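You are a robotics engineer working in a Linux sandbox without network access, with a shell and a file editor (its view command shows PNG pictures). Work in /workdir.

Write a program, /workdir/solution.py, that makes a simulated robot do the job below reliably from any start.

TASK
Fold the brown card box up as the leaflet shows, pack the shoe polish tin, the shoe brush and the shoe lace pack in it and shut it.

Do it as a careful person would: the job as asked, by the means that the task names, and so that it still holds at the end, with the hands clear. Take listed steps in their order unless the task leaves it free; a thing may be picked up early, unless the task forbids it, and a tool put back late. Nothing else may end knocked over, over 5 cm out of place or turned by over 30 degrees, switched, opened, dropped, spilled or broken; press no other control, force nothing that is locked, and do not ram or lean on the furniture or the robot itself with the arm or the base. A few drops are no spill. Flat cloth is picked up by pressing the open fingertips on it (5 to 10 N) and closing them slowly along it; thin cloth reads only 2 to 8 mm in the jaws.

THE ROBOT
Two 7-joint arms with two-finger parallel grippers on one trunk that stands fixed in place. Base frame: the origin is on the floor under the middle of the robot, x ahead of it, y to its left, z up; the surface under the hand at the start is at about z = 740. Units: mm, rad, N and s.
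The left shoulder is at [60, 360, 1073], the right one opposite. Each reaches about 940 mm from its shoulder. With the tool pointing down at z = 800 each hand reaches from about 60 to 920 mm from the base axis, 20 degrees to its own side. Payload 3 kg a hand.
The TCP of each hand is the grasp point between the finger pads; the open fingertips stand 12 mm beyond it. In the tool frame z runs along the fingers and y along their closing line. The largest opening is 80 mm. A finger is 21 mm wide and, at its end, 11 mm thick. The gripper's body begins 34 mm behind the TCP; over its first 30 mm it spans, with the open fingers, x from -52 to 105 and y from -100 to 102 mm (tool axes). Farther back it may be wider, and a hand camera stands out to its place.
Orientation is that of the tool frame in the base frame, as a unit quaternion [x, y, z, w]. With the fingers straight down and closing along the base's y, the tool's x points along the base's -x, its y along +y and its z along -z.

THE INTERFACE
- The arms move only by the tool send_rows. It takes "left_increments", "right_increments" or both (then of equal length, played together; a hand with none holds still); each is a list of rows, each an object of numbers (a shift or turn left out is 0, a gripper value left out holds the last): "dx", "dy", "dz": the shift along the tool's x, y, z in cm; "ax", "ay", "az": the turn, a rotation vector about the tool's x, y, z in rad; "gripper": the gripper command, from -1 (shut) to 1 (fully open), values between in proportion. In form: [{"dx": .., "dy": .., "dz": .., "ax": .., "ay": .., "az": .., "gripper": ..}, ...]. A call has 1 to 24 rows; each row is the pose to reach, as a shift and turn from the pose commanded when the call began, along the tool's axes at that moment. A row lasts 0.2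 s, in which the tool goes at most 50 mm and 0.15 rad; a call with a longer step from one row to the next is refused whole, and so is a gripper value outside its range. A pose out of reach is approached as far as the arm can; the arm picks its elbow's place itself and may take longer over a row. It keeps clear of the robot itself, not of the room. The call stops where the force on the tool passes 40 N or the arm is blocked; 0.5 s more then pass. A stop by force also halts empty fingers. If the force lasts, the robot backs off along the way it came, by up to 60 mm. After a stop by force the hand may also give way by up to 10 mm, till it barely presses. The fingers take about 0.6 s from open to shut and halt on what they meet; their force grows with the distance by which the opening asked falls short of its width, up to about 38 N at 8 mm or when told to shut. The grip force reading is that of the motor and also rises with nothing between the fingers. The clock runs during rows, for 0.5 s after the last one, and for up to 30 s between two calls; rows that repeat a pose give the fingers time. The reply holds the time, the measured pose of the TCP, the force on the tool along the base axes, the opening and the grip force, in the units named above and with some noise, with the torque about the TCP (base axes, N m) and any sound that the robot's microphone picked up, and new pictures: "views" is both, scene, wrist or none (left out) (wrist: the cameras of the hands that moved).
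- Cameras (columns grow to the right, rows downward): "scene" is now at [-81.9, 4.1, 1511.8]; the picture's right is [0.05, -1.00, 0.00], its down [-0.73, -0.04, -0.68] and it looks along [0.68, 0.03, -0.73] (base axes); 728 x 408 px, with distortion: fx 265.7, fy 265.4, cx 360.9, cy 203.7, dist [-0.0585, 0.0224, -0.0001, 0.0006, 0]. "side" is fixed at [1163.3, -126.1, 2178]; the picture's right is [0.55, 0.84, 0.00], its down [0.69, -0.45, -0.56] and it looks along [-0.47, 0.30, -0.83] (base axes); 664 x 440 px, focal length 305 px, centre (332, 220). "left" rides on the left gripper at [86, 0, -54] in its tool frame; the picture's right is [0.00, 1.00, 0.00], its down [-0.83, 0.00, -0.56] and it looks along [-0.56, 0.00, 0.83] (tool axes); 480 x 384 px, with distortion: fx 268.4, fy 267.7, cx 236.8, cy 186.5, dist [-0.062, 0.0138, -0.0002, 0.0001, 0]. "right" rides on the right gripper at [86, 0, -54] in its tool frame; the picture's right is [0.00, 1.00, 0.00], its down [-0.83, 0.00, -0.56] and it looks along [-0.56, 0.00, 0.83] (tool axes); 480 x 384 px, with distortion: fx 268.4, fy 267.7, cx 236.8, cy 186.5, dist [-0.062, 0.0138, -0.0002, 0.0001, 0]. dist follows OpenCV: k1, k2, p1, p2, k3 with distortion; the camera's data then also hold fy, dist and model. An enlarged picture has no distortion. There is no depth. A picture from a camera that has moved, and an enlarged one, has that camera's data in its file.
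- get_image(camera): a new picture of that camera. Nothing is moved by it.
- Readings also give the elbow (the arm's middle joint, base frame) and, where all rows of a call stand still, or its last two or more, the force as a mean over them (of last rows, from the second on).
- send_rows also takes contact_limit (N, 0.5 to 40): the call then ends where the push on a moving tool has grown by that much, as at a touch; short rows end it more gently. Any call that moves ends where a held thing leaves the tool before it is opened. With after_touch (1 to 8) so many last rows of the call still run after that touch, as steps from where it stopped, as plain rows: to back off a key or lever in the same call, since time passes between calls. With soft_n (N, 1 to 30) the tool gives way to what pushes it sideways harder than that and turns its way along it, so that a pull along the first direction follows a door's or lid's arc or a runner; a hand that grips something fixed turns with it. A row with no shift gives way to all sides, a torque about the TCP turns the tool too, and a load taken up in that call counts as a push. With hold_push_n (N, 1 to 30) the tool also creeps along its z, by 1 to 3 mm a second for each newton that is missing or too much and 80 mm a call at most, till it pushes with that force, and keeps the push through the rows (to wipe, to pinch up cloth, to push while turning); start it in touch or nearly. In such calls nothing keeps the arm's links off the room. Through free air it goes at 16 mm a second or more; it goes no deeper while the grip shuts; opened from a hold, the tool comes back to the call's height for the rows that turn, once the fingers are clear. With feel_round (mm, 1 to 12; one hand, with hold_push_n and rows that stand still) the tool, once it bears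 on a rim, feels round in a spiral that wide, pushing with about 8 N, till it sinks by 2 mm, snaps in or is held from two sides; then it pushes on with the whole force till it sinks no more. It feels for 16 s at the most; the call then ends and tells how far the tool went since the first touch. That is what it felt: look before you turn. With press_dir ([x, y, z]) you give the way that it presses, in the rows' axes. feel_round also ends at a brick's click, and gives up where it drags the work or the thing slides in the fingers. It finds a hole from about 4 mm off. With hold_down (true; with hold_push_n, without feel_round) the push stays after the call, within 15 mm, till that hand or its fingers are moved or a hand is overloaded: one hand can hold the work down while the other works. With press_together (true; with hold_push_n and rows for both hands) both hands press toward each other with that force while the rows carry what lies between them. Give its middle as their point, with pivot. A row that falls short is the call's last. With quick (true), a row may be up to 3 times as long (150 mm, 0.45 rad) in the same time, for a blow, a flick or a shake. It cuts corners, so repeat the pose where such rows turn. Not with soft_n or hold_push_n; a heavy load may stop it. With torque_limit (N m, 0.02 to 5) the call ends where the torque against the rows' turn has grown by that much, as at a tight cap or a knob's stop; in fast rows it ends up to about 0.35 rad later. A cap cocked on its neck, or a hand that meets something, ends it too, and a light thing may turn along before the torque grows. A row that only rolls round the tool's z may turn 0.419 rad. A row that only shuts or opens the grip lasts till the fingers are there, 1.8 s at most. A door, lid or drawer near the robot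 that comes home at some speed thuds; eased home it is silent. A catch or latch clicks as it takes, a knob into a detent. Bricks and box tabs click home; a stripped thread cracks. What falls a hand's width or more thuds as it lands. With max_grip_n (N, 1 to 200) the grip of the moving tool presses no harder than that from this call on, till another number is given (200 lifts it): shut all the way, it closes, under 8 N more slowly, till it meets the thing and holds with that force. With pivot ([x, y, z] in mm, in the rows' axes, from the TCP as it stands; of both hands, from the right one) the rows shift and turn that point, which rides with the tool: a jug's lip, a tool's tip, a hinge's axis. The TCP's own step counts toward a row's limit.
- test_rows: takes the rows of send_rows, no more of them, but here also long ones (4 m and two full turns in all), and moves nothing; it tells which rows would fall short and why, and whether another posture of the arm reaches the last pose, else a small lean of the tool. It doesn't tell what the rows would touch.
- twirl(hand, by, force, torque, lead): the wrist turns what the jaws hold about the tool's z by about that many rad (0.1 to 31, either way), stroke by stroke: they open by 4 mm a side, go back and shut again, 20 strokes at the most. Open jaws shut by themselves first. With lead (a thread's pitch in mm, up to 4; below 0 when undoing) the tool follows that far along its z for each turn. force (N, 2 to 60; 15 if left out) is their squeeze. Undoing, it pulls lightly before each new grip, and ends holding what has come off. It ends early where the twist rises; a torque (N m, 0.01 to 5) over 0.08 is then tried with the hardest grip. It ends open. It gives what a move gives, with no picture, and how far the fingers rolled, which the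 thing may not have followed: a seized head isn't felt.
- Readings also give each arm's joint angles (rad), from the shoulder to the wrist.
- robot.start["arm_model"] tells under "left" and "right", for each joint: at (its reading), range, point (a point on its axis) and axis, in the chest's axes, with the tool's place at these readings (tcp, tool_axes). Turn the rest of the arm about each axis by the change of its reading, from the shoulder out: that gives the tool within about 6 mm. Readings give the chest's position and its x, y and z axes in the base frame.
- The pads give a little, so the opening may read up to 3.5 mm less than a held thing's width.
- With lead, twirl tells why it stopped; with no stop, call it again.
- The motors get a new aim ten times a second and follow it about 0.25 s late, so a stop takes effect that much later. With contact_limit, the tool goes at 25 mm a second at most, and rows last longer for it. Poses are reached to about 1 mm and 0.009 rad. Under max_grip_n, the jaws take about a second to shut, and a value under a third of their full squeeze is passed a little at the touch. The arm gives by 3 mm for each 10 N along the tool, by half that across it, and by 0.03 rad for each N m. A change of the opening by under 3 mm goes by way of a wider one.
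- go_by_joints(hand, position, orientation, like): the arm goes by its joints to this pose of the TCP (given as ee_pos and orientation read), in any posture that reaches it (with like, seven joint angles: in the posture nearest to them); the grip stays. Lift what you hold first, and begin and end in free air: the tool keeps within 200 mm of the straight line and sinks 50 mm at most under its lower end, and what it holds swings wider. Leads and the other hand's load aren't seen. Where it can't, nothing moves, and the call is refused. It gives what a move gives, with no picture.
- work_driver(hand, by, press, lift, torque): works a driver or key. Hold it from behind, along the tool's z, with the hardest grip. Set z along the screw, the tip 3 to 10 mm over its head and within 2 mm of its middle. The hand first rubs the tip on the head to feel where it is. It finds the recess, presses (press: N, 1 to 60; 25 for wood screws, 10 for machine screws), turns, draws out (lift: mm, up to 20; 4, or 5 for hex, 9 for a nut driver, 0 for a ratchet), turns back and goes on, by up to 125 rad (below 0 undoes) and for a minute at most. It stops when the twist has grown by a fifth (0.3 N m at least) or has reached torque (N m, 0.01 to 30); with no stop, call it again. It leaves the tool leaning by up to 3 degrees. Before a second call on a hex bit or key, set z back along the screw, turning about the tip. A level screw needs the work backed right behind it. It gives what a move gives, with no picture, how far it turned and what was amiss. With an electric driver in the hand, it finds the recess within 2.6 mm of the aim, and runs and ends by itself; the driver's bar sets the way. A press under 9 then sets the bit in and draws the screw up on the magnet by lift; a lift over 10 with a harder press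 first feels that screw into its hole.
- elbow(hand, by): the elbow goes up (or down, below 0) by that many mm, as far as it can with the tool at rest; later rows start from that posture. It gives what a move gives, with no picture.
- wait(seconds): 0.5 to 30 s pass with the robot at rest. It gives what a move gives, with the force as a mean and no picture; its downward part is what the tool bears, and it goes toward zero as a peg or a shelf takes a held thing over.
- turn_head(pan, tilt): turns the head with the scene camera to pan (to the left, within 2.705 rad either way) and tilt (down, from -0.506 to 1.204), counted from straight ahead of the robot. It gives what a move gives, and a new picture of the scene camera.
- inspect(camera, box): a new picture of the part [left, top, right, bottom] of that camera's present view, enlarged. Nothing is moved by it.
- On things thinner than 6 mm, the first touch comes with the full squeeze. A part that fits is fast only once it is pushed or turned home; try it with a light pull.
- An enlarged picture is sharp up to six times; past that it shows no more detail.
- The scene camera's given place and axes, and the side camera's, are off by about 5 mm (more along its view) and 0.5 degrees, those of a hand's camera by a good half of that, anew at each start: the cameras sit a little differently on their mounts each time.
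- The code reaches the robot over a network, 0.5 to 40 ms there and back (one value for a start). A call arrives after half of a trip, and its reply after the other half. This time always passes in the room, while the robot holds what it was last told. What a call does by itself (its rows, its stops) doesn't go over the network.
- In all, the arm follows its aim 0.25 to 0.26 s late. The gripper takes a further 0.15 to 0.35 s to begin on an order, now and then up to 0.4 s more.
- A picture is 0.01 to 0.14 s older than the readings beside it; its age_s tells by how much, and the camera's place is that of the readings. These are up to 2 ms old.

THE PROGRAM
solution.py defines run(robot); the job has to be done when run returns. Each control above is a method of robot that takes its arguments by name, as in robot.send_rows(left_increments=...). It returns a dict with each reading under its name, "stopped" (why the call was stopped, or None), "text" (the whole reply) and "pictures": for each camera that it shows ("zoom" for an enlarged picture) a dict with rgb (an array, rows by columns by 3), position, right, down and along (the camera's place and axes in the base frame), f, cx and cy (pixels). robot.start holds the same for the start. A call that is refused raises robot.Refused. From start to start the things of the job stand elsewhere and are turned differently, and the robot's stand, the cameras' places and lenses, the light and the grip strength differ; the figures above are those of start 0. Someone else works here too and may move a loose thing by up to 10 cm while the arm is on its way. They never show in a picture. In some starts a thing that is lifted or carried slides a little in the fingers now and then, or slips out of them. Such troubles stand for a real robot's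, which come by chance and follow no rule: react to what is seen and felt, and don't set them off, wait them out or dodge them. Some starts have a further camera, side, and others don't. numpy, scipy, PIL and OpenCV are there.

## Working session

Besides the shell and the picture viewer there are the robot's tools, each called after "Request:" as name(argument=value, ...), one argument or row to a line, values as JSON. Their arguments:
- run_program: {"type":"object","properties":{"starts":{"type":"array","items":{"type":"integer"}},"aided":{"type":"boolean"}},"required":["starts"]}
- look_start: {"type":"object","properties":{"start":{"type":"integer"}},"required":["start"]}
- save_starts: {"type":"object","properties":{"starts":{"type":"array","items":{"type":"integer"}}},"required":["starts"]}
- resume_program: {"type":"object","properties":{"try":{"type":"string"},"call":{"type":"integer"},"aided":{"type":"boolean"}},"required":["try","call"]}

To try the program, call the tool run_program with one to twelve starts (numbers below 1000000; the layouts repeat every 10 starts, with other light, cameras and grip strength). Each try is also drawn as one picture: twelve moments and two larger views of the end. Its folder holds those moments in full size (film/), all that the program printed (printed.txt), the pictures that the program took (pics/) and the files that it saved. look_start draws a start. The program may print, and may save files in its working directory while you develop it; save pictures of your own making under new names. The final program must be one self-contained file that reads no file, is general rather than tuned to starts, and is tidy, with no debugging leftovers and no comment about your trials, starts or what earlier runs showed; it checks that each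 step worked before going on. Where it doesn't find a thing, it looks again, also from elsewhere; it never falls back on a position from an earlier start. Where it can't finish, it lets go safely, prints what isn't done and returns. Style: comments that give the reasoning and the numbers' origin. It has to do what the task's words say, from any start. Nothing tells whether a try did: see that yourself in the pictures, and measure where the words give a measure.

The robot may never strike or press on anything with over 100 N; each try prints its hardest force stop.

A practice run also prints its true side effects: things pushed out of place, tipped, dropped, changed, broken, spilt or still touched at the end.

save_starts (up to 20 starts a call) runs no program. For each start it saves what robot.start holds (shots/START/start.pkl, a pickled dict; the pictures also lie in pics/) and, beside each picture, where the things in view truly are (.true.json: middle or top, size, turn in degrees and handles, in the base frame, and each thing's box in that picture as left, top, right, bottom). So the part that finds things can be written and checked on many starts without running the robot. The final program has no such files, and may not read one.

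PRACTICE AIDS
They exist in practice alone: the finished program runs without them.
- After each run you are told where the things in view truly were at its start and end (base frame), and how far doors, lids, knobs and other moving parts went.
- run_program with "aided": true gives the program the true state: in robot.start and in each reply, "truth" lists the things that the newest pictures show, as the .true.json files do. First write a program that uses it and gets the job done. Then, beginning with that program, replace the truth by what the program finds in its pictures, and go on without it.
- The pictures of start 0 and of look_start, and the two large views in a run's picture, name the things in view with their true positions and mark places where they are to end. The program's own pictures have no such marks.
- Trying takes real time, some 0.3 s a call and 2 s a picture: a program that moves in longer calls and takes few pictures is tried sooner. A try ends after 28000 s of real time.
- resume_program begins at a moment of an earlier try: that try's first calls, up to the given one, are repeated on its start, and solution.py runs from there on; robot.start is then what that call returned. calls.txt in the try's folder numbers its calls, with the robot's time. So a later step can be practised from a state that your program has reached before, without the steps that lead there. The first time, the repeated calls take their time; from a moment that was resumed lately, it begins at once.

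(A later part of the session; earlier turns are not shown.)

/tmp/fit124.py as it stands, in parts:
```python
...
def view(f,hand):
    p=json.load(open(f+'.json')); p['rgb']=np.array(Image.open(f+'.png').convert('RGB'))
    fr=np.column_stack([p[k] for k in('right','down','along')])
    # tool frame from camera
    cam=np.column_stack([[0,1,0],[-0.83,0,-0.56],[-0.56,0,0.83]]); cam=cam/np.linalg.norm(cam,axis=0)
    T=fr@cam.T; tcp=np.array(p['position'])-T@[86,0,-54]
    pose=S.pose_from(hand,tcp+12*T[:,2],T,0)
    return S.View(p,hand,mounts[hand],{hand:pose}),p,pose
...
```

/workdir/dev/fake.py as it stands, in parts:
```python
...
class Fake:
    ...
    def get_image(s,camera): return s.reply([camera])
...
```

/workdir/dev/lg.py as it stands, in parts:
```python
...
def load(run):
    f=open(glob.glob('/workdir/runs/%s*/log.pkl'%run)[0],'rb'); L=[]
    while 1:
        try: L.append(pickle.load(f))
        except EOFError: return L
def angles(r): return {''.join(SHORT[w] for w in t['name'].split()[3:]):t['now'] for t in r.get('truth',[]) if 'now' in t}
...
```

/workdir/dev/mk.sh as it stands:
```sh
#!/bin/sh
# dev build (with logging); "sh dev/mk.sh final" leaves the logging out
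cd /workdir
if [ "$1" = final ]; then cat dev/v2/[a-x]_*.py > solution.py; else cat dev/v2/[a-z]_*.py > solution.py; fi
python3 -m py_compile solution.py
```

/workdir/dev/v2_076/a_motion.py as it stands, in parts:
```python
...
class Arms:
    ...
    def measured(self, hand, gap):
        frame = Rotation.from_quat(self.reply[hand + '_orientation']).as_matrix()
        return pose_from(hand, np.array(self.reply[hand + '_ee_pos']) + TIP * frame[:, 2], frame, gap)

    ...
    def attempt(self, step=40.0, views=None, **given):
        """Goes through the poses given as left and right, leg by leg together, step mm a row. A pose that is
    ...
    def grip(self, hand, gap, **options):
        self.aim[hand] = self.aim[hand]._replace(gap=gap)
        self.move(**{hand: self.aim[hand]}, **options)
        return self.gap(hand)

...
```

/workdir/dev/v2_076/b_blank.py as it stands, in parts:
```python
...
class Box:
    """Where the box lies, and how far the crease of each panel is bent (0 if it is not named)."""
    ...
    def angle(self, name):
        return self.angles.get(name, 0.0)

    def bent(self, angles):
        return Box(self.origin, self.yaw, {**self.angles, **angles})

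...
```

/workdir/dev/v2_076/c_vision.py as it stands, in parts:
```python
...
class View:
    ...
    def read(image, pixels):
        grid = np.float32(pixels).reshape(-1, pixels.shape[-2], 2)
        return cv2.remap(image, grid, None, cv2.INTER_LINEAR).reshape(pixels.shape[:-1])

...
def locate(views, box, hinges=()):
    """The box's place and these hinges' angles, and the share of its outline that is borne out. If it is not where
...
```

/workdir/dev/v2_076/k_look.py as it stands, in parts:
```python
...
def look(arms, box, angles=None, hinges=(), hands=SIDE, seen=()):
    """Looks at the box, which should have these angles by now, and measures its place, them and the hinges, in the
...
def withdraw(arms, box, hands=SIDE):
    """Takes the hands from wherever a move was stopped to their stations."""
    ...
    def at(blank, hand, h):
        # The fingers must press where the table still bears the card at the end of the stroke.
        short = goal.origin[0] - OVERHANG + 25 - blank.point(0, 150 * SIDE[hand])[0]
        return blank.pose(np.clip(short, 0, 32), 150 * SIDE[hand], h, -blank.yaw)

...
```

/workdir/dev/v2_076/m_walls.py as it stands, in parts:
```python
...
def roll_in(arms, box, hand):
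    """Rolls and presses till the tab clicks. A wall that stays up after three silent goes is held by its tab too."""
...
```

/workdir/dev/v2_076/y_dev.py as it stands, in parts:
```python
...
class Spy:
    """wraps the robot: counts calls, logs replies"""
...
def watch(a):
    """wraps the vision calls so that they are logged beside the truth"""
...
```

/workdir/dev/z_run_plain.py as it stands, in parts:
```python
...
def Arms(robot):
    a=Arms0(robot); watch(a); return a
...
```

```bash
cd /workdir; python3 dev/lg.py 074_start35 118 140 fW,bW,RoW,RWt,RiW,RbE,RfE,both; grep -n "t3[0-9][0-9] " runs/074_start35/dev.txt | cut -c1-220 | head -4; cat > /tmp/drift.py <<'E'
import sys,glob; sys.path.insert(0,'/workdir/dev')
from lg import *
np.set_printoptions(precision=1)
def meas(r,h): return np.array(r[h+'_ee_pos']),Rot.from_quat(r[h+'_orientation'])
for f in sorted(glob.glob('/workdir/runs/0[67]*/log.pkl')):
    run=f.split('/')[3]
    if int(run[:3])<62 or int(run[:3])==78: continue
    L=load(run)
    if not L or L[0][0]!=1: continue
    aim={}; out=[]; since=None
    for n,name,c,kw,r in L:
        if name!='send_rows': continue
        for h in('left','right'):
            if h not in aim:
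                if h+'_increments' not in kw: aim[h]=meas(r,h)
                else: aim[h]=meas(r,h); aim[h+'skip']=1
        if n==1: continue
        for h in('left','right'):
            if h+'_increments' in kw:
                w=kw[h+'_increments'][-1]; p,R=aim[h]
                aim[h]=(p+R.apply([w['dx']*10,w['dy']*10,w['dz']*10]),R*Rot.from_rotvec([w['ax'],w['ay'],w['az']]))
        if r['stopped']:
            for h in('left','right'): aim[h]=meas(r,h)
            out.append('STOP%d(%s;%s)'%(n,c[0],'left the tool' in r['stopped'] and 'lost' or 'force' in r['stopped'] and 'force' or 'touch')); since=0
        elif kw.get('views') and len(kw)>=3:
            if since is not None or not out:
                out.append(' '.join('%s%s/%.1f'%(h[0].upper(),meas(r,h)[0]-aim[h][0],np.degrees((meas(r,h)[1]*aim[h][1].inv()).magnitude())) for h in('left','right')))
                since=None
    if any('STOP' in o for o in out): print(run,' '.join(out))
E
python3 /tmp/drift.py | cut -c1-700
```

```text
118 roll_over:5 L-51,52,37 F-1,0,4 g2 R-5,-210,55 g34 | box596,-13 y0 fW=86 bW=80 RoW=46 RWt=1 RiW=1
119 roll_over:6 L-52,52,37 F-0,0,4 g2 R-8,-107,76 g34 | box597,-12 y0 fW=86 RoW=84 RWt=12 RiW=4 RbE=88 RfE=89
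120 roll_over:7 L-52,52,37 F-1,1,4 g2 R-8,-72,61 g34 | box597,-12 y0 fW=86 RoW=91 RWt=50 RiW=11 RbE=92 RfE=97
121 roll_over:13 L-52,52,37 F-0,0,3 g2 R-7,-66,26 g34 | box597,-13 y0 fW=86 bW=80 RoW=89 RWt=76 RiW=61 RbE=91 RfE=90
122 roll_over:14 L-51,52,37 F-0,-0,3 g2 R-6,-68,26 g34 | box596,-13 y0 fW=86 bW=80 RoW=88 RWt=77 RiW=62 RbE=89 RfE=90
123 roll_over:15 L-51,52,37 F-1,2,4 g2 R-7,-69,26 g26 | box596,-12 y0 fW=86 bW=80 RoW=90 RWt=72 RiW=74 RbE=94 RfE=91
124 roll_over:16 L-51,53,37 g2 R-7,-70,26 g21 | box596,-12 y0 fW=86 bW=80 RoW=91 RWt=73 RiW=80 RbE=94 RfE=93 STOP
125 withdraw:6 L-51,53,37 g2 R-45,-215,120 g0 | box596,-12 y0 fW=86 bW=80 RWt=41 RfE=89
126 look:9 L-51,53,37 g2 R-44,-174,172 g0 | box596,-12 y0 fW=86 bW=80 RiW=41 RfE=89
127 roll_over:11 L-51,52,37 g2 R-5,-135,54 g80 | box596,-11 y0 fW=86 RoW=51 RWt=41 RiW=41 RbE=86 RfE=89
128 roll_over:12 L-51,53,37 g2 R-6,-49,53 g80 | box596,-12 y0 fW=86 bW=79 RoW=85 RWt=40 RiW=40 RbE=88 RfE=89
129 roll_over:13 L-51,53,37 F-0,-2,1 g2 R-5,-67,27 F0,2,1 g34 | box596,-12 y0 fW=86 bW=79 RoW=88 RWt=65 RiW=75 RbE=89 RfE=90
130 roll_over:14 L-51,52,37 g2 R-6,-70,26 g34 | box596,-12 y0 fW=86 bW=79 RoW=88 RWt=66 RiW=78 RbE=89 RfE=90
131 roll_over:15 L-51,53,37 F-1,2,2 g2 R-5,-70,26 g22 | box596,-12 y0 fW=86 bW=79 RoW=90 RWt=68 RiW=85 RbE=92 RfE=90
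132 roll_over:16 L-51,53,37 F-1,-2,1 g2 R-6,-73,13 g22 | box596,-12 y0 fW=86 bW=79 RoW=89 RWt=68 RiW=95 RbE=89 RfE=90
133 roll_over:17 L-51,53,37 g2 R-6,-77,13 g22 | box596,-13 y0 fW=86 bW=79 RoW=89 RWt=68 RiW=100 RbE=89 RfE=90
134 latch:4 L-51,53,37 F-1,3,1 g2 R-5,-78,13 F0,-2,-0 g6 | box596,-12 y0 fW=86 bW=79 RoW=90 RWt=68 RiW=112 RbE=90 RfE=90
135 latch:7 L-52,52,37 F1,5,0 g2 R-6,-78,8 F-2,-6,16 g7 | box598,-9 y1 fW=85 bW=80 RoW=90 RWt=67 RiW=112 RbE=90 RfE=90
136 latch:14 L-51,52,37 F0,5,2 g2 R-5,-79,7 F4,-5,18 g6 | box597,-9 y1 fW=86 bW=80 RoW=90 RWt=72 RiW=108 RbE=90 RfE=90
137 latch:14 L-52,52,37 F1,4,0 g2 R-6,-79,6 F-4,-4,28 g6 | box598,-9 y1 fW=85 bW=81 RoW=90 RWt=77 RiW=103 RbE=90 RfE=90
138 latch:14 L-52,52,37 F1,5,3 g2 R-6,-79,6 F2,-3,26 g7 | box598,-9 y1 fW=86 bW=82 RoW=90 RWt=82 RiW=98 RbE=90 RfE=90
139 latch:14 L-52,52,38 F0,3,0 g2 R-6,-79,6 F-0,-1,29 g7 | box598,-9 y1 fW=85 bW=82 RoW=90 RWt=87 RiW=93 RbE=90 RfE=90
140 latch:14 L-51,52,38 F1,3,1 g2 R-5,-79,6 F-1,-1,29 g7 | box597,-9 y1 fW=85 bW=83 RoW=90 RWt=89 RiW=92 RbE=90 RfE=90 click
10:[126] t312 ['look:11', 'roll_in:13'] 1.1s box [596.8 -11.6] y0.2 q0.83 err [0.8 0.4] 0.2 fW=86(86) bW=81(80) LfE=90(89) LbE=87(86) RfE=87(89) RbE=88(?) RoW=51(?) RWt=54(?) RiW=26(41)
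12:[145] t356 ['look:11', 'fold_side:12'] 2.8s box [597.  -12.3] y0.2 q0.92 err [-0.  -0.3] 0.2 fW=86(?) bW=83(?) LfE=90(89) LbE=87(86) RfE=89(89) RbE=89(89) RoW=91(89) RWt=90(87) RiW=90(92)
13:[158] t387 ['look:11', 'achieve:8'] 1.2s box [597.5 -12.6] y0.3 q0.93 err [ 0.5 -0.6] 0.3 fW=86(86) bW=84(83) LfE=90(89) LbE=87(?) LoW=46(?) RfE=89(89) RbE=89(89) RoW=91(89) RWt=90(87) RiW=90(92)
062_start10 L[-0.8 -0.1 -1.5]/0.3 R[-0.2  1.   0.8]/0.4 STOP146(roll_over:7;force) STOP152(roll_over:7;force)
062_start12 L[-1.1 -1.8  0. ]/0.3 R[-0.4  1.3 -1.2]/0.2 STOP215(nudge:12;force) L[ 1.1 -0.  -2.3]/0.2 R[-0.3  0.6 -1.1]/0.2
062_start14 L[-0.3 -0.8  0.8]/0.6 R[ 0.9 -0.5  1.1]/0.2 STOP196(carry:2;force) L[ 0.7 -0.1  0.5]/0.3 R[ 0.4  0.8 -0.7]/0.3
062_start17 L[ 1.5 -0.6 -0. ]/0.6 R[ 0.7  0.4 -0.4]/0.4 STOP173(roll_over:7;force) STOP179(roll_over:7;force)
062_start18 L[ 0.5  0.3 -0.2]/0.4 R[0.5 0.6 0.7]/0.3 STOP196(carry:2;force) L[-0.1  0.6  0.5]/0.4 R[0.1 2.  2.9]/0.6
062_start19 L[ 1.4 -0.7  0.4]/0.4 R[ 0.8 -2.  -0.4]/0.3 STOP190(carry:2;force) L[-1.6 -1.  -2.7]/0.3 R[-2.7  3.5  1.3]/0.5
063_start22 L[-0.5 -0.3  0.6]/0.2 R[ 1.8 -1.3  0.7]/0.0 STOP193(carry:2;lost) L[-0.4 -2.1  0.5]/0.2 R[ 0.6 -2.1  0.1]/0.2
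064_start25 L[0.5 0.4 0.8]/0.2 R[ 2.1 -0.7 -1.3]/0.6 STOP211(make_room:7;force) STOP222(carry:2;force) L[ 0.7 -1.1 -0.4]/0.3 R[-0.4 -0.4 -0.6]/0.3
064_start26 L[-0.3 -0.4  0.2]/0.1 R[1.6 0.7 0.5]/0.2 STOP198(carry:2;force) L[ 0.3 -0.3 -0.4]/0.3 R[-0.4  0.5  0.6]/0.4 STOP208(make_room:7;force) STOP216(carry:2;lost) L[0.3 0.2 0.8]/0.3 R[ 0.1 -1.7  0.1]/0.0 STOP230(make_room:7;force) STOP238(carry:2;lost) STOP245(make_room:7;force) STOP255(carry:2;force) L[-0.3 -0.3  0.2]/0.3 R[-0.3 -0.5 -0.4]/0.3
064_start27 L[ 1.3  1.6 -0.9]/0.2 R[ 1.1 -1.3 -1.5]/0.3 STOP195(carry:2;force) L[ 0.  -1.1 -0.6]/0.2 R[-2.2  0.1  1.7]/0.3 STOP204(make_room:7;force) STOP214(carry:2;force) L[0.2 1.7 0.6]/0.3 R[-0.3  0.7 -0.3]/0.4
064_start28 L[-0.5 -0.9  0.2]/0.5 R[ 0.   0.7 -0.7]/0.2 STOP199(carry:2;force) L[ 0.4 -0.3  0.2]/0.3 R[-0.3  0.3  0.8]/0.2 STOP209(make_room:7;force) STOP220(carry:2;force) L[-0.4 -0.4 -1.2]/0.3 R[-0.9 -0.4  0.8]/0.2
067_start112 L[ 0.8  1.  -1.1]/0.5 R[ 0.4  4.5 -1.4]/0.0 STOP175(carry:2;lost) L[0.9 1.8 1.5]/0.3 R[ 0.9 -2.8 -0.3]/0.0 STOP270(carry_lid:3;force)
072_start110 L[1.1 1.  1.5]/0.4 R[-1.6 -0.2  2.5]/0.2 STOP224(carry:2;lost) L[ 1.8 -1.7  1.5]/0.1 R[ 3.2 -1.7  0.6]/0.2
072_start111 L[-0.4  0.3  0.8]/0.4 R[ 1.5 -0.3  1.5]/0.2 STOP151(raise_side:20;force) L[ 0.  -1.   0.6]/0.3 R[-0.9 -0.6 -0.4]/0.1
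072_start113 L[-0.8 -0.3 -0.7]/0.3 R[ 0.  -0.2  1.3]/0.5 STOP177(carry:2;lost) STOP189(carry:2;force) L[ 0.7 -0.9  1.6]/0.1 R[ 1.1  0.  -0.1]/0.3
072_start114 L[-0.4 -0.4 -0.5]/0.4 R[ 0.3 -3.3  3.3]/0.6 STOP195(carry:2;lost) L[-1.1 -1.3  0.2]/0.4 R[-0.1 -1.6  0. ]/0.2 STOP302(carry_lid:3;force)
072_start115 L[ 0.4 -0.4 -0.6]/0.1 R[ 0.6 -0.5  0.3]/0.5 STOP291(carry_lid:3;force) STOP324(lower_lid:8;force)
074_start30 L[ 0.3  0.1 -0.2]/0.5 R[-0.2  0.8  0.2]/0.2 STOP275(carry_lid:2;force) STOP287(carry_lid:2;force)
074_start35 L[ 1.   0.3 -0.6]/0.2 R[0.5 2.  0.5]/0.3 STOP124(roll_over:16;lost) L[ 0.8 -1.1 -0.5]/0.3 R[ 0.1 -0.4  1.6]/0.3
075_start40 L[ 0.2 -0.5  0.7]/0.5 R[-0.7 -0.1  1.9]/0.4 STOP52(lift_back:14;force) L[-0.5 -0.3  0.1]/0.3 R[-0.5  1.1 -0.5]/0.3
075_start42 L[-0.4  0.6  1.2]/0.5 R[ 1.2  0.7 -0.2]/0.5 STOP175(carry:2;lost) STOP185(carry:2;lost) L[0.6 3.2 0.8]/0.4 R[-0.4  0.3 -1.7]/0.3
077_start126 L[ 0.3 -0.6  0.7]/0.4 R[-0.4  0.1  0.7]/0.2 STOP42(press:5;force) L[-0.6  0.1 -0.5]/0.4 R[-0.   1.1  0.4]/0.2
```

```bash
cd /workdir; cat > dev/v2/z_run.py <<'E'

def run(robot):
    s=Spy(robot,157); a=Arms(s); watch(a)
    a.mounts=pickle.load(open('/workdir/runs/077_start124/loc_168.pkl','rb'))['mounts']
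    box=Box([586.7,4.2,740],0.4,{'front':86,'back':83,'right outer':90,'right top':90,'right inner':90,'right front ear':89,'right back ear':89,'left front ear':89,'left back ear':85})
    a.aim['left']=a.measured('left',34); a.aim['right']=a.measured('right',0)
    hand='left'; at=partial(fork,box,hand); outer,top,inner=('left '+p for p in('outer','top','inner'))
    a.robot.get_image(camera='side'); a.robot.get_image(camera='left')
    a.grip(hand,22)
    a.attempt(5,**{hand:[at(23,25,0,22)]})
    withdraw(a,box,[hand])
    box=look(a,box.bent({outer:54,top:54,inner:54}),hinges=[outer,inner],hands=[hand])
    box=roll_in(a,box,hand)
E
sh dev/mk.sh
```

```text
(no output)
```

Request:
resume_program(
  try="076_start124",
  call=157,
  aided=true,
)

```text
start 124: the program ran to its end; ended at 413 s after 17 calls; force stops 0; side effects: care box front is still touched; picture: runs/079_start124/film.png
truly, at the start (base frame, mm): brown card box middle [645.0, 62.0, 741.0], turned -66.0 degrees; shoe polish tin middle [640.0, 306.0, 749.0], turned -111.0 degrees; brown card box inside top [649.0, 63.0, 742.0], turned -66.0 degrees; shoe brush middle [627.0, -278.0, 751.0], turned -88.0 degrees; shoe lace pack middle [725.0, -288.0, 749.0], turned -90.0 degrees; brown card box left inner wall middle [580.0, 211.0, 741.0], turned to -0.0 degrees (shut 90.0, open 0.0); brown card box left wall top middle [591.0, 186.0, 741.0], turned to -0.0 degrees (shut 90.0, open 0.0); brown card box left outer wall middle [602.0, 160.0, 741.0], turned to -0.0 degrees (shut 90.0, open 0.0); brown card box left front ear middle [538.0, 123.0, 741.0], turned to -0.0 degrees (shut 90.0, open 0.0); brown card box left back ear middle [672.0, 182.0, 741.0], turned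 to 0.0 degrees (shut 90.0, open 0.0); brown card box left lid wing middle [745.0, 205.0, 741.0], turned to 0.0 degrees (shut 90.0, open 0.0); brown card box right front ear middle [618.0, -58.0, 741.0], turned to -0.0 degrees (shut 90.0, open 0.0); brown card box front wall middle [577.0, 32.0, 741.0], turned to 0.0 degrees (shut 90.0, open 0.0); brown card box back wall middle [713.0, 91.0, 741.0], turned to -0.0 degrees (shut 90.0, open 0.0); brown card box lid middle [780.0, 121.0, 741.0], turned to -0.0 degrees (shut 90.0, open 0.0); brown card box right inner wall middle [710.0, -88.0, 741.0], turned to -0.0 degrees (shut 90.0, open 0.0)
truly, at the end (base frame, mm): brown card box middle [588.0, 3.0, 742.0], turned -90.0 degrees; shoe polish tin middle [640.0, 306.0, 749.0], turned -111.0 degrees; brown card box inside top [592.0, 3.0, 743.0], turned -90.0 degrees; shoe brush middle [627.0, -278.0, 751.0], turned -88.0 degrees; shoe lace pack middle [725.0, -288.0, 749.0], turned -90.0 degrees; brown card box right front ear middle [559.0, -76.0, 767.0], turned to 89.4 degrees (shut 90.0, open 0.0); brown card box right wall top middle [588.0, -76.0, 793.0], turned to 88.2 degrees (shut 90.0, open 0.0); brown card box right inner wall middle [588.0, -73.0, 768.0], turned to 91.0 degrees (shut 90.0, open 0.0); brown card box front wall middle [537.0, 3.0, 767.0], turned to 85.7 degrees (shut 90.0, open 0.0); brown card box right outer wall middle [588.0, -78.0, 767.0], turned to 89.4 degrees (shut 90.0, open 0.0); brown card box right back ear middle [619.0, -75.0, 768.0], turned to 89.3 degrees (shut 90.0, open 0.0); brown card box back wall middle [639.0, 4.0, 767.0], turned to 83.6 degrees (shut 90.0, open 0.0); brown card box right lid wing middle [648.0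, -88.0, 841.0], turned to 1.3 degrees (shut 90.0, open 0.0); brown card box left front ear middle [557.0, 82.0, 768.0], turned to 89.4 degrees (shut 90.0, open 0.0); brown card box left wall top middle [587.0, 82.0, 794.0], turned to 88.7 degrees (shut 90.0, open 0.0); brown card box lid middle [648.0, 3.0, 840.0], turned to -0.2 degrees (shut 90.0, open 0.0)
truly, parts that move: brown card box left inner wall turns from 90 (shut) to 0 (open) degrees: -0 at the start, -0 to 108.9 on the way, 90.5 at the end; brown card box left wall top turns from 90 (shut) to 0 (open) degrees: -0 at the start, -0 to 92.4 on the way, 88.7 at the end; brown card box left outer wall turns from 90 (shut) to 0 (open) degrees: -0 at the start, -0 to 90.5 on the way, 89.4 at the end; brown card box left front ear turns from 90 (shut) to 0 (open) degrees: -0 at the start, -0 to 90.7 on the way, 89.4 at the end; brown card box left back ear turns from 90 (shut) to 0 (open) degrees: 0 at the start, 0 to 0 on the way, 0 at the end; brown card box left lid wing turns from 90 (shut) to 0 (open) degrees: 0 at the start, -1.2 to 0 on the way, -1.2 at the end; brown card box right front ear turns from 90 (shut) to 0 (open) degrees: -0 at the start, -0 to 89.4 on the way, 89.4 at the end; brown card box front wall turns from 90 (shut) to 0 (open) degrees: 0 at the start, 0 to 85.9 on the way, 85.7 at the end
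```

```bash
cd /workdir; python3 dev/lg.py 079 150 220 fW,bW,LoW,LWt,LiW,LbE,LfE; cut -c1-230 runs/079*/dev.txt; cat runs/079*/calls.txt | sed -n '150,175p' | tr '\n' '|'
```

```text
158  | box587,4 y1 fW=86 bW=84 LoW=90 LWt=92 LiW=49 LfE=91
159  | box587,4 y1 fW=86 bW=84 LoW=90 LWt=92 LiW=49 LfE=91
160  L-6,70,26 g22 | box587,4 y1 fW=86 bW=84 LoW=90 LWt=89 LiW=62 LfE=90
161  L-7,72,25 g22 | box587,3 y1 fW=86 bW=84 LoW=90 LWt=90 LiW=61 LfE=90
162 withdraw:6 L-48,217,120 g0 | box587,3 y0 fW=86 bW=84 LWt=52 LfE=90
163 look:9 L-48,177,169 g0 | box587,3 y0 fW=86 bW=84 LiW=35 LfE=90
164 roll_over:11 L-8,134,53 g80 | box587,3 y0 fW=86 LoW=51 LWt=52 LiW=35 LfE=90
165 roll_over:12 L-7,50,52 g80 | box587,3 y0 fW=86 LoW=84 LWt=51 LiW=35 LfE=90
166 roll_over:13 L-6,67,27 g34 | box587,3 y1 fW=86 bW=84 LoW=88 LWt=78 LiW=62 LfE=90
167 roll_over:14 L-7,69,26 g34 | box587,4 y1 fW=86 bW=84 LoW=88 LWt=79 LiW=63 LfE=90
168 roll_over:15 L-7,71,26 F0,3,-0 g20 | box587,3 y0 fW=86 bW=84 LoW=90 LWt=90 LiW=65 LfE=91
169 roll_over:16 L-6,73,13 g22 | box587,4 y1 fW=86 bW=84 LoW=89 LWt=92 LiW=70 LfE=89
170 roll_over:17 L-7,76,12 F0,-3,0 g23 | box587,5 y1 fW=86 bW=84 LoW=89 LWt=92 LiW=74 LfE=89
171 latch:4 L-6,79,12 g6 | box587,3 y1 fW=86 bW=84 LoW=90 LWt=71 LiW=109 LfE=89
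172 latch:7 L-6,78,8 F-3,9,19 g6 | box588,1 y0 fW=86 bW=84 LoW=90 LWt=89 LiW=92 LfE=90 click
173 latch:16 L-6,77,9 g40 | box587,3 y0 fW=86 bW=84 LoW=89 LWt=89 LiW=90 LfE=89
174 latch:17 L-77,179,90 g40 | box588,3 y0 fW=86 bW=84 LWt=89 LfE=89
[163] t392 ['look:11'] 0.6s box [587.2   2. ] y0.3 q0.83 err [ 0.2 -1. ] 0.3 fW=86(86) bW=83(84) LfE=89(90) LbE=85(?) LoW=50(?) LWt=54(?) LiW=34(35) RfE=89(89) RbE=89(89) RoW=90(89) RWt=90(88) RiW=90(91)
   NOTE 172 ['latch:7', 'roll_in:7'] None ['heard: click']
150 370.1 s wait|151 371.8 s send_rows|152 375.9 s send_rows|153 378.8 s send_rows|154 381.3 s send_rows|155 383.0 s send_rows|156 386.1 s send_rows|157 383.6 s send_rows|158 383.6 s get_image|159 383.6 s get_image|160 385.4 s send_rows|161 386.1 s send_rows|162 390.8 s send_rows|163 392.3 s send_rows|164 394.7 s send_rows|165 397.4 s send_rows|166 400.2 s send_rows|167 401.2 s send_rows|168 402.5 s send_rows|169 403.8 s send_rows|170 404.7 s send_rows|171 406.4 s send_rows|172 409.3 s send_rows|173 411.4 s send_rows|174 413.1 s send_rows|
```

```bash
cd /workdir; python3 dev/lg.py 077_start126 36 60 fW,bW,Lid,LoW,both | cut -c1-150; echo; python3 dev/lg.py 077_start125 34 44 fW,bW,Lid,LoW,both | cut -c1-150; echo; python3 dev/lg.py 075_start40 47 54 fW,bW,Lid,LoW,both | cut -c1-150; python3 - <<'E'
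import sys; sys.path.insert(0,'dev')
from lg import *
for n,name,c,kw,r in load('077_start126'):
    if n in(41,42): print(n,[round(x['dz'],2) for x in kw['left_increments']],r['left_ee_pos'],r['left_contact_force'],r['left_torque'],r['stopped'])
E
```

```text
36 lift_back:6 L14,45,4 F0,-0,15 g44 R169,-140,33 g0 | box591,-3 y1 fW=80 bW=23 Lid=-0 LoW=0
37 lift_back:7 L14,45,4 F0,0,16 g44 R171,-140,12 g0 | box591,-3 y1 fW=80 bW=23 Lid=-0 LoW=0
38 lift_back:8 L14,45,4 F-0,-0,15 g44 R171,-99,11 g0 | box591,-3 y1 fW=80 bW=23 Lid=-0 LoW=0
39 lift_back:9 L-9,23,84 g49 R171,-99,11 g0 | box591,-2 y1 fW=80 bW=23 Lid=-0 LoW=0
40 lift_back:9 L-13,20,25 g50 R171,-99,11 g0 | box591,-2 y1 fW=80 bW=23 Lid=-0 LoW=0
41 press:3 L-13,20,6 g50 R171,-99,11 g0 | box591,-2 y1 fW=80 bW=23 Lid=-0 LoW=0
42 press:5 L-12,20,2 g50 R171,-98,11 g0 | box591,-3 y1 fW=80 bW=23 Lid=-0 LoW=0 STOP
43 press:5 L-12,20,2 F-2,2,14 g50 R169,-101,11 g0 | box591,-3 y2 fW=80 bW=23 Lid=-0 LoW=0
44 lift_back:11 L-12,20,2 F-2,1,13 g50 R86,-93,93 g0 | box591,-3 y2 fW=80 bW=76 Lid=7 LoW=0
45 lift_back:12 L-12,20,2 F-2,1,13 g50 R86,-93,94 g0 | box591,-3 y2 fW=80 bW=76 Lid=6 LoW=0
46 lift_back:13 L-12,20,2 F-1,-0,13 g50 R159,-97,36 g0 | box591,-3 y2 fW=80 bW=35 Lid=1 LoW=0
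47 lift_back:14 L3,173,74 g64 R159,-97,36 g0 | box591,-3 y2 bW=35 Lid=1 LoW=0
48 lift_back:15 L3,173,74 g64 R158,-140,36 g0 | box591,-3 y2 Lid=1 LoW=0
49 raise_back:9 L3,173,74 g64 R104,-142,37 g80 | box591,-3 y2 Lid=1 LoW=0
50 raise_back:10 L3,173,74 g64 R104,-142,36 g80 | box591,-3 y2 Lid=1 LoW=0
51 press:3 L4,172,8 g64 R104,-142,37 g80 | box591,-3 y2 Lid=1 LoW=0
52 press:5 L4,172,3 F-5,2,20 g64 R104,-142,37 g80 | box591,-3 y2 Lid=1 LoW=-0
53 raise_back:13 L1,172,3 F-4,1,19 g64 R-73,-90,64 F1,-0,2 g80 | box591,-3 y1 LoW=-0
54 raise_back:14 L1,172,3 F-4,2,18 g64 R-73,-90,64 g80 | box591,-3 y1 LoW=-0
55 raise_back:15 L1,172,3 F-5,2,19 g64 R38,-89,83 g80 | box591,-3 y1 Lid=1 LoW=-0
56 raise_back:16 L1,172,3 F-4,2,19 g64 R37,-158,83 g80 | box591,-3 y1 LoW=-0
57 raise_back:17 L0,172,45 g64 R38,-159,82 g80 | box591,-3 y1 LoW=-0
58 look:9 L-45,126,170 g0 R-44,-124,170 g0 | box591,-3 y1 Lid=1 LoW=-0
59 turn_ears_in:5 L-2,173,60 g64 R-43,-215,120 g80 | box591,-3 y1 LoW=-0
60 press:3 L-2,173,8 g64 R-43,-215,120 g80 | box591,-3 y1 LoW=-0

34 lift_back:8 L13,45,4 F1,-1,14 g44 R170,-98,11 g0 | box593,-13 y-1 fW=82 bW=23 Lid=-0 LoW=0
35 lift_back:9 L-9,23,85 g49 R171,-99,11 g0 | box592,-12 y-1 fW=82 bW=23 Lid=-0 LoW=0
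36 lift_back:9 L-14,19,25 g50 R171,-99,11 g0 | box592,-12 y-1 fW=82 bW=23 Lid=-0 LoW=0
37 press:3 L-13,19,7 g50 R171,-99,11 g0 | box592,-12 y-1 fW=82 bW=23 Lid=-0 LoW=0
38 press:5 L-13,20,2 F-3,3,11 g50 R168,-101,11 g0 | box593,-13 y0 fW=82 bW=23 Lid=-0 LoW=0
39 lift_back:11 L-13,19,2 F-2,2,12 g50 R87,-91,93 g0 | box593,-13 y-1 fW=82 bW=76 Lid=6 LoW=0
40 lift_back:12 L-13,19,2 F-2,3,12 g50 R86,-91,93 g0 | box593,-13 y-1 fW=82 bW=77 Lid=6 LoW=0
41 lift_back:13 L-13,19,2 F-3,2,12 g50 R159,-93,36 g0 | box593,-13 y-1 fW=82 bW=36 Lid=1 LoW=0
42 lift_back:14 L-1,172,74 g64 R159,-93,35 g0 | box593,-13 y-1 bW=35 Lid=1 LoW=0
43 lift_back:15 L-1,172,74 g64 R160,-138,37 g0 | box593,-13 y-1 Lid=1 LoW=0
44 raise_back:9 L-1,172,74 g64 R105,-140,37 g80 | box593,-13 y-1 Lid=1 LoW=0

47 press:3 L-13,19,5 g50 R169,-101,11 F-0,2,-0 g0 | box591,19 y0 fW=80 bW=23 Lid=-0 LoW=0
48 press:5 L-13,18,2 F-4,2,12 g50 R169,-101,11 g0 | box591,19 y0 fW=80 bW=23 Lid=-0 LoW=0
49 lift_back:11 L-13,18,2 F-3,1,13 g50 R87,-93,95 g0 | box591,19 y0 fW=80 bW=76 Lid=7 LoW=0
50 lift_back:12 L-13,18,2 F-4,1,12 g50 R87,-93,95 g0 | box591,19 y0 fW=80 bW=76 Lid=7 LoW=0
51 lift_back:13 L-12,18,2 F-2,2,14 g50 R160,-96,37 g0 | box591,19 y0 fW=80 bW=36 Lid=1 LoW=0
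52 lift_back:14 L-12,19,2 g50 R160,-96,37 g0 | box591,19 y0 fW=80 bW=35 Lid=1 LoW=0 STOP
53 withdraw:6 L-41,200,120 g4 R-23,-212,120 g0 | box587,19 y-1 LoW=0
54 withdraw:6 L-44,213,121 g0 R-37,-216,120 g0 | box587,19 y-1 LoW=0
41 [0.95, 1.9] [578.0, 17.6, 758.0] [0.1, -0.6, 0.5] [0.01, 0.0, 0.0] None
42 [0.17, 0.35, 0.53, 0.7, 0.88, 1.05] [578.3, 16.4, 754.0] [-0.3, -0.1, 0.8] [-0.01, -0.01, -0.01] stopped in row 6 (left hand): the force on the tool passed its limit at 40 N (the readings are from after the stop); the commanded pose is now the measured one
```

```bash
cd /workdir; cat > /tmp/fit2.py <<'E'
exec(open('/tmp/fit124.py').read().split("ims=[]")[0])
import time
sys.path.insert(0,'/workdir/dev')
from lg import angles, load
cases=[]
for f in ('186','196','205','212'):
    v,p,pose=view('runs/076_start124/pics/%s_left'%f,'left'); cases.append((f,[v],'left',S.Box([587,4,740],0.4,base),{}))
class R: pass
for run,n,hand in (('062_start10',141,'right'),('062_start10',148,'right'),('062_start10',154,'right'),('062_start17',169,'left'),('062_start17',175,'left'),('062_start17',181,'left'),('074_start35',126,'right'),('074_start35',117,'right'),('074_start30',156,'left'),('079_start124',163,'left')):
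    try:
        r=pickle.load(open('runs/%s/rep_%03d.pkl'%(run,n),'rb')); L=pickle.load(open('runs/%s/loc_%03d.pkl'%(run,n),'rb'))
    except Exception as e: print(run,n,e); continue
    rb=R(); rb.start=r; a=S.Arms(rb); a.mounts=L['mounts']
    T={}
    for m,_,_,_,q in load(run):
        if m<=n+1: T.update(angles(q))
    H=hand[0].upper()
    cases.append(('%s/%d'%(run,n),a.views(),hand,S.Box(*L['box']),{k:round(T[H+k]) for k in('oW','Wt','iW')}))
for name,views,hand,box,T in cases:
    o,t,i=(hand+' '+p for p in('outer','top','inner')); out=[]
    for prior,H in (((54,54,54),[o,i]),((50,45,35),[o,t,i]),((50,45,35),[t,o,i]),((50,45,35),[t,i,o]),((50,60,25),[t,o])):
        b,sh=S.locate(views,box.bent(dict(zip((o,t,i),prior))),H)
        out.append('%.0f+%.0f q%.2f d%.1f'%(b.angle(o),b.angle(t)+b.angle(i),sh,np.linalg.norm(b.origin-box.origin)))
    print(name,list(T.values()),' | '.join(out))
E
python3 /tmp/fit2.py
```

```text
186 [] 84+138 q0.53 d0.3 | 79+84 q0.52 d0.6 | 44+62 q0.59 d0.9 | 20+45 q0.70 d0.3 | 15+52 q0.69 d0.3
196 [] 50+82 q0.85 d0.2 | 50+84 q0.90 d0.2 | 50+84 q0.90 d0.2 | 50+84 q0.89 d0.2 | 50+82 q0.85 d0.2
205 [] 49+71 q0.82 d2.6 | 48+74 q0.92 d1.8 | 48+74 q0.91 d2.0 | 48+74 q0.92 d1.9 | 49+71 q0.87 d2.2
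212 [] 50+81 q0.81 d1.5 | 50+82 q0.82 d1.5 | 50+81 q0.84 d1.5 | 50+82 q0.82 d1.5 | 50+79 q0.82 d1.4
062_start10/141 [89, 40, 65] 50+103 q0.79 d0.5 | 50+102 q0.91 d0.5 | 50+102 q0.91 d0.5 | 50+102 q0.91 d0.5 | 50+101 q0.89 d0.5
062_start10/148 [48, 57, 28] 46+86 q0.84 d1.4 | 47+86 q0.84 d1.4 | 47+86 q0.84 d1.4 | 46+86 q0.85 d1.5 | 46+84 q0.84 d1.4
062_start10/154 [63, 72, 7] 50+83 q0.79 d1.5 | 49+84 q0.76 d1.8 | 49+84 q0.75 d2.0 | 49+84 q0.78 d1.8 | 49+82 q0.77 d1.8
062_start17/169 [52, 49, 64] 51+113 q0.84 d0.2 | 50+107 q0.82 d0.3 | 51+112 q0.96 d0.1 | 51+112 q0.96 d0.1 | 51+110 q0.97 d0.1
062_start17/175 [47, 58, 29] 46+89 q0.84 d1.2 | 46+89 q0.84 d1.2 | 46+90 q0.84 d1.3 | 46+89 q0.83 d1.2 | 46+87 q0.83 d1.2
062_start17/181 [60, 69, 7] 50+80 q0.83 d2.0 | 50+81 q0.83 d2.1 | 50+80 q0.82 d1.9 | 50+82 q0.86 d2.0 | 50+78 q0.83 d1.8
074_start35/126 [51, 41, 41] 51+80 q0.83 d1.2 | 51+80 q0.83 d1.3 | 51+80 q0.83 d1.3 | 51+80 q0.83 d1.3 | 51+78 q0.83 d1.2
074_start35/117 [46, 1, 1] 85+139 q0.50 d1.3 | 78+123 q0.52 d1.3 | 78+140 q0.53 d1.3 | 78+140 q0.53 d1.3 | 38+115 q0.57 d1.3
074_start30/156 [44, 0, 1] 83+138 q0.52 d1.9 | 77+84 q0.50 d1.7 | 43+62 q0.55 d0.9 | 42+47 q0.58 d1.6 | 13+51 q0.66 d1.6
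079_start124/163 [51, 52, 35] 50+88 q0.83 d2.3 | 50+88 q0.83 d2.4 | 50+90 q0.87 d2.5 | 50+88 q0.83 d2.5 | 50+86 q0.83 d2.3
```

```bash
cd /workdir; cat > /tmp/drift.py <<'E'
import sys,glob; sys.path.insert(0,'/workdir/dev')
from lg import *
np.set_printoptions(precision=1)
def meas(r,h): return np.array(r[h+'_ee_pos']),Rot.from_quat(r[h+'_orientation'])
E={'before':[],'after':[]}
for f in sorted(glob.glob('/workdir/runs/0[67]*/log.pkl')):
    run=f.split('/')[3]
    if int(run[:3])<62 or int(run[:3])>=78: continue
    L=load(run)
    if not L or L[0][0]!=1: continue
    aim={}; state='before'; out={'before':[],'after':[]}; stops=[]
    for n,name,c,kw,r in L:
        if name!='send_rows': continue
        if n==1:
            for h in('left','right'): p=meas(r,h)[0]; p[2]=942; aim[h]=(p,Rot.from_quat([0,1,0,0]))
            continue
        for h in('left','right'):
            if h+'_increments' in kw:
                w=kw[h+'_increments'][-1]; p,R=aim[h]
                aim[h]=(p+R.apply([w['dx']*10,w['dy']*10,w['dz']*10]),R*Rot.from_rotvec([w['ax'],w['ay'],w['az']]))
        if r['stopped']:
            for h in('left','right'): aim[h]=meas(r,h)
            state='after'; stops.append(c[0].split(':')[0]+('L' if 'left the tool' in r['stopped'] else 'F' if 'limit' in r['stopped'] else 'T'))
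        elif kw.get('views') or (c and c[0].startswith('press:3')):
            for h in('left','right'):
                if h+'_increments' in kw and kw.get('views'): out[state].append(np.r_[meas(r,h)[0]-aim[h][0],np.degrees((meas(r,h)[1]*aim[h][1].inv()).as_rotvec())])
    for k in out: E[k]+=out[k]
    if out['after']: print(run,'rms before %.1f after %.1f max %.1f'%tuple([np.sqrt((np.array(out[k])[:,:3]**2).sum(1).mean()) for k in out]+[np.linalg.norm(np.array(out['after'])[:,:3],axis=1).max()]),' '.join(stops)[:90])
for k in E: A=np.array(E[k]); print(k,len(A),'rms',np.sqrt((A**2).mean(0)).round(2).tolist())
E
python3 /tmp/drift.py | cut -c1-200; cat dev/v2/r_lid.py | sed -n '1,/^def let_go/p'
```

```text
062_start10 rms before 1.1 after 3.5 max 4.2 roll_overF roll_overF
062_start12 rms before 2.2 after 1.3 max 2.6 nudgeT
062_start14 rms before 1.6 after 1.5 max 2.6 carryT
062_start17 rms before 1.9 after 4.7 max 4.7 roll_overF roll_overF
062_start18 rms before 1.0 after 1.9 max 3.5 carryT
062_start19 rms before 2.8 after 3.0 max 4.6 carryT
063_start22 rms before 1.6 after 2.3 max 3.2 carryL
064_start25 rms before 2.3 after 1.8 max 3.0 make_roomT carryT
064_start26 rms before 1.4 after 1.3 max 2.6 carryT make_roomT carryL make_roomT carryL make_roomT carryT
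064_start27 rms before 2.3 after 2.0 max 2.9 carryT make_roomT carryT
064_start28 rms before 1.1 after 1.1 max 2.0 carryT make_roomT carryT
067_start112 rms before 4.5 after 2.9 max 6.7 carryL carry_lidT
072_start110 rms before 2.6 after 2.5 max 5.2 carryL
072_start111 rms before 1.9 after 1.6 max 2.5 raise_sideF
072_start113 rms before 2.3 after 2.3 max 5.5 carryL carryT
072_start114 rms before 3.2 after 2.2 max 4.7 carryL carry_lidT
072_start115 rms before 1.4 after 0.9 max 1.2 carry_lidT lower_lidT
074_start30 rms before 1.1 after 1.0 max 1.6 carry_lidT carry_lidT
074_start35 rms before 2.3 after 1.9 max 3.2 roll_overL
075_start40 rms before 1.3 after 1.2 max 2.1 lift_backF
075_start42 rms before 1.8 after 2.1 max 3.4 carryL carryL
077_start126 rms before 1.1 after 1.3 max 1.9 pressF
before 1603 rms [1.25, 1.41, 0.95, 0.13, 0.13, 0.12]
after 414 rms [1.06, 1.25, 1.12, 0.18, 0.16, 0.14]


# ------------------------------------------------------------------------------------------------------------- lid

OPEN = 84  # the lid and the back wall stand at this angle once the side walls are in
HINGE = np.array([54.0, 53.2])  # (u, h) of the lid's crease then: the back wall's 52.5 mm at that angle


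def on_lid(box, hand, along, pad, v, yaw, lean, gap):
    """A pose in the open lid's axes: along it from its crease, with the front pad this far before it."""
    s = SIDE[hand]
    upright = box.pose(HINGE[0] - pad + gap / 2, v * s, HINGE[1] + along, yaw * s, (0, -lean * s), gap)
    return box.turned(hand, upright, (HINGE[0], 0, HINGE[1]), [0, 90 - OPEN, 0])


def at_wing(box, hand, along, pad, out, gap=80):
    """From the side, astride the wing, with the fingertips this far out from its crease."""
    return on_lid(box, hand, along, pad, 73 + out, 90, 76, gap)


def at_tuck(box, hand, pad, out, gap):
    """From above, astride the tuck flap, with the fingertips this far above its crease."""
    return on_lid(box, hand, 95 + out, pad, 0, -90, 0, gap)


def way_to_wing(box, hand):
    s = SIDE[hand]
    return [station(box, hand), box.pose(-45, 230 * s, 120, 90 * s, (0, -30 * s), 80), at_wing(box, hand, 60, -22, 92)]


def way_to_tuck(box, hand):
    s = SIDE[hand]
    return [station(box, hand), box.pose(-45, 210 * s, 170, gap=50), box.pose(0, 160 * s, 215, -90 * s, gap=50),
            at_tuck(box, hand, 25, 65, 50)]


def fold_wing(arms, box, hand, along, gap):
    """While the other hand holds the tuck flap, the front finger pushes the wing round its crease, and the jaws then
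    shut to this gap on wing and lid: at 150 to 165 degrees, for a wing that rests square and finds its own way in."""
    at, holder = partial(at_wing, box, hand), OTHER[hand]
    arms.move(**{holder: way_to_tuck(box, holder), hand: way_to_wing(box, hand)})
    arms.move(20, **{holder: at_tuck(box, holder, 25, 15, 50)})
    arms.grip(holder, 0)
    arms.move(20, **{hand: at(60, -20, 29)})
    arms.move(8, **{hand: [at(60, 2, 28), at(60, 16, 20), at(60, 24, 6), at(along, 24, -9), at(along, 20, -19)]})
    arms.move(5, **{hand: [at(along, 20, -19, 28)] + [at(along, gap - 1, -19, gap)] * 4})


def leave_wing(arms, box, hand, along):
    at = partial(at_wing, box, hand)
    arms.move(5, **{hand: [at(along, 50, -19)] * 3})
    arms.move(25, **{hand: [at(60, 50, 20), at(60, 30, 92)]})


def turn_left_wing_in(arms, box):
    fold_wing(arms, box, 'left', 60, 8.5)
    leave_wing(arms, box, 'left', 60)
    arms.grip('right', 50)
    arms.move(right=way_to_tuck(box, 'right')[::-1], left=way_to_wing(box, 'left')[::-1])
    # Seen from outside, the folded wing is card before card. From inside it stands out against the table.
    arms.visit(left=box.pose(-45, 25, 170, gap=80))


def fold_left_wing(arms, box):
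    return achieve(arms, clear_sides(arms, box), turn_left_wing_in, {'left wing': 90}, 76, ['back'])


# The tuck flap clears the front wall only if it is bent by over 100 degrees, and it holds the lid shut only by its
# spring against that wall. So it is not overbent to stay, but kept at about 118 degrees between the jaws, which stand
# this far apart with one pad on the flap and the other on the lid, until its edge is behind the wall.
WEDGE = 37.0
# The rear pad's way as the lid comes down: the lid's angle, u of its crease (the back wall comes upright first),
# the pad's distance along the lid and behind it, the hand's forward lean and its opening. The hand turns less than
# the lid, which keeps its front finger 6 mm over the wall. With the flap's edge 10 mm behind the wall the jaws open,
# so that it springs against the wall and comes down clear of the things; the rear finger takes the lid home.
CARRY = np.array([(84, 54, 89, 6, -6, WEDGE), (105, 49.3, 70, 2.8, -9, WEDGE), (115, 47, 61, 1, -6, WEDGE),
                  (122, 47, 56.5, 1, 0, WEDGE), (146, 47, 56, 1, 22, WEDGE), (157, 47, 56, 1, 20, WEDGE),
                  (160, 47, 57, 1, 8, 55), (170, 47, 58, 1, 3, 55), (180, 47, 58, 1, -10, 55)])
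# The same for a lid that has sprung open again. The open hand pushes it to 140 degrees; then, by these leans and
# openings, its front fingertip follows the arc of the flap, 33 to 36 mm from the crease, till it is wedged anew.
PUSH = ((84, 54, 150, 0, -12, 80), (84, 54, 88, 10, -12, 80), (105, 48, 84, 2, -16, 80), (122, 47, 72, 1, -20, 80),
        (140, 47, 56, 1, -24, 80))
CATCH = ((-22, 70), (-15, 64), (-8, 58), (-1, 52), (5, 47), (11, 42), (16.5, WEDGE))


def break_tuck(arms, box):
    """The left hand breaks the flap's crease by turning its pinch, and lets go."""
    at = partial(at_tuck, box, 'left')
    u, h = HINGE + 95 * ray(OPEN)

    def bent(pose, angle):
        return box.turned('left', pose, (u, 0, h), [0, -angle, 0])
    arms.move(10, left=[bent(at(0, 15, 0), angle) for angle in (20, 40, 65, 65, 65, 65, 38)])
    arms.grip('left', 20)
    arms.move(left=bent(at(10, 55, 20), 35))


def wedge_tuck(arms, box):
    """The left hand's front finger takes the flap round, and the jaws close in. Then the right hand can let go."""
    at = partial(at_tuck, box, 'left')
    arms.move(left=at(14, 58, 60))
    arms.move(6, left=[at(16, 36, 60), at(20, 22, 60), at(28, 8, 60), at(31, -6, 60)])
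    arms.move(3, left=at(31, -6, WEDGE))
    leave_wing(arms, box, 'right', 40)


def rear_pad(box, angle, hinge, along, behind, lean, gap):
    u, h = [hinge, HINGE[1]] + along * ray(angle) + behind * ray(angle - 90) - gap / 2 * ray(lean)
    return box.pose(u, 0, h, -90, (lean, 0), gap)


def carrying(box, *angles):
    return [rear_pad(box, *(np.interp(angle, CARRY[:, 0], column) for column in CARRY.T)) for angle in angles]


def carry_lid(arms, step, way, **options):
    """The flap may slide in the jaws on the way. A stop for that is no reason to give up, but it slackens the hold."""
    hold = arms.aim['right']
    if not arms.attempt(step, left=way, **options):
        if not arms.lost_hold():
            raise Stopped('the lid meets something on its way down')
        arms.move(2, right=hold)
        ahead = [pose for pose in way[:-1] if pose.tip[2] < arms.aim['left'].tip[2]]
        arms.move(step, left=ahead + way[-1:], **options)


def check_flaps(arms, box):
    """The tuck flap shows from the side, and a wing that is still out from the front, where it stands against the
    table. The left hand allows no view from inside, so a folded wing may read as little as 55 degrees."""
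    flaps, way = {'right wing': 89, 'tuck': 100}, way_to_wing(box, 'right')
    views = arms.visit(right=way[::-1] + [box.pose(-45, -200, 160)]) + arms.visit(right=way)
    found, share = locate(views, box.bent(flaps), list(flaps))
    if share > CLEAR and min(map(found.angle, flaps)) < 40:
        raise Failure('the right wing or the tuck flap does not stay folded')
    return (found if share > LIKELY else box).bent(flaps)


def bear_down(arms, hand, step, force):
    """Goes down step by step till the hand bears this force. Tells whether it does."""
    for _ in range(6):
        arms.move(1, **{hand: [arms.raised(hand, -step)] * 5})
        if arms.force(hand)[2] > force:
            return True
    return False


def steady(arms, box):
    """The box would sooner slide than let its lid be bent, so the right hand holds it down. All that lid and wing
    leave free is the side wall's top, 54 mm up and 75 to 82 mm out: the fingers lie level and end at its middle."""
    def at(v, h):
        return box.pose(-5, -v, h + 10.5, -90, (0, 88), 56)
    arms.move(20, right=at(110, 70))
    for v in (78.5, 76.5):
        arms.move(8, right=[at(v + 4, 60), at(v, 60), at(v, 55.5)])
        if bear_down(arms, 'right', 1.3, 7):
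            return
    raise Stopped('the right hand gets no hold on the side wall')


def tip_lid(arms, box):
    """Takes the wedged lid to 140 degrees."""
    carry_lid(arms, 6, carrying(box, 95, 105, 115, 122, 131, 140))


def catch_lid(arms, box):
    """Takes a lid that has sprung open to 140 degrees, and wedges its flap there."""
    above, *way = (rear_pad(box, *row) for row in PUSH)
    arms.move(left=way_to_tuck(box, 'left')[:-1] + [above])
    carry_lid(arms, 8, way)
    carry_lid(arms, 10, [rear_pad(box, *PUSH[-1][:4], *jaws) for jaws in CATCH for _ in range(3)])


def lower_lid(arms, box):
    """Takes the wedged lid down from 140 degrees, presses it home with 5 N and holds it while its crease sets."""
    carry_lid(arms, 6, carrying(box, 146))
    # The flap's edge passes the wall's top at about 152 degrees. If it lands on the wall, it is not forced.
    carry_lid(arms, 4, carrying(box, 157), contact_limit=5)
    carry_lid(arms, 4, carrying(box, 160) * 4)
    arms.attempt(4, contact_limit=12, left=carrying(box, 170, 180))
    bear_down(arms, 'left', 2, 5)
    arms.wait(4)
    arms.move(4, left=arms.raised('left', 40))


def leave_lid(arms, box):
    """The left hand opens wide and rises over the reach of a lid that springs up, before it goes aside."""
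    arms.grip('left', 80)
    arms.move(12, left=rear_pad(box, *PUSH[0]))
    arms.move(left=way_to_tuck(box, 'left')[-2::-1])
    arms.move(8, right=box.aside(arms.raised('right', 20), -8))


def look_at_lid(arms, box):
    """Looks from the right, and in doubt from the left too. The walls' tops have nearly the outline of a shut lid,
    so of the fits to a shut and to open lids that one counts which best covers the card's colour."""
    views = []
    for hand in ('right', 'left'):
        if hand == 'left':
            arms.move(left=way_to_wing(box, 'left'))
        views += arms.visit(**{hand: at_wing(box, hand, 60, 30, 92)})
        fits = [locate(views, box.bent({'back': 90, 'lid': lid, 'tuck': tuck}), ['lid'])
                for lid, tuck in ((90, 88), (45, 68), (15, 64))]
        found, share = max(fits, key=lambda fit: sum(np.sum(view.silhouette(fit[0]) * view.votes()) for view in views))
        if share > CLEAR:
            return found
    raise Failure('the lid is not seen to be shut')


def shut_lid(arms, box):
    """The right hand keeps its wing pinched, which holds the lid, while the left one folds the tuck flap."""
    fold_wing(arms, box, 'right', 40, 13)
    break_tuck(arms, box)
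    wedge_tuck(arms, box)
    box = check_flaps(arms, box)
    for begin in (tip_lid, catch_lid, catch_lid):
        try:
            steady(arms, box)
            begin(arms, box)
            lower_lid(arms, box)
        except Stopped:
            pass  # the look tells how far the lid has come
        leave_lid(arms, box)
        box = look_at_lid(arms, box)
        if box.angle('lid') > 80:  # a shut lid is bent by about 90 degrees
            return box
    raise Failure('the lid does not stay shut')


# --------------------------------------------------------------------------------------------------------- the job

def start_folding(arms, _):
    return fold_front(arms, *survey(arms))


STEPS = [('fold up the front wall', start_folding), ('fold up the back wall', fold_back),
         ('turn the four ears in', fold_ears), ('raise and roll in the side walls', fold_sides),
         *[('pack the ' + name, partial(pack, name=name)) for name in THINGS],
         ('fold in the left wing', fold_left_wing),
         ('fold in the right wing and the tuck flap, and shut the lid', shut_lid)]


def let_go(arms):
```

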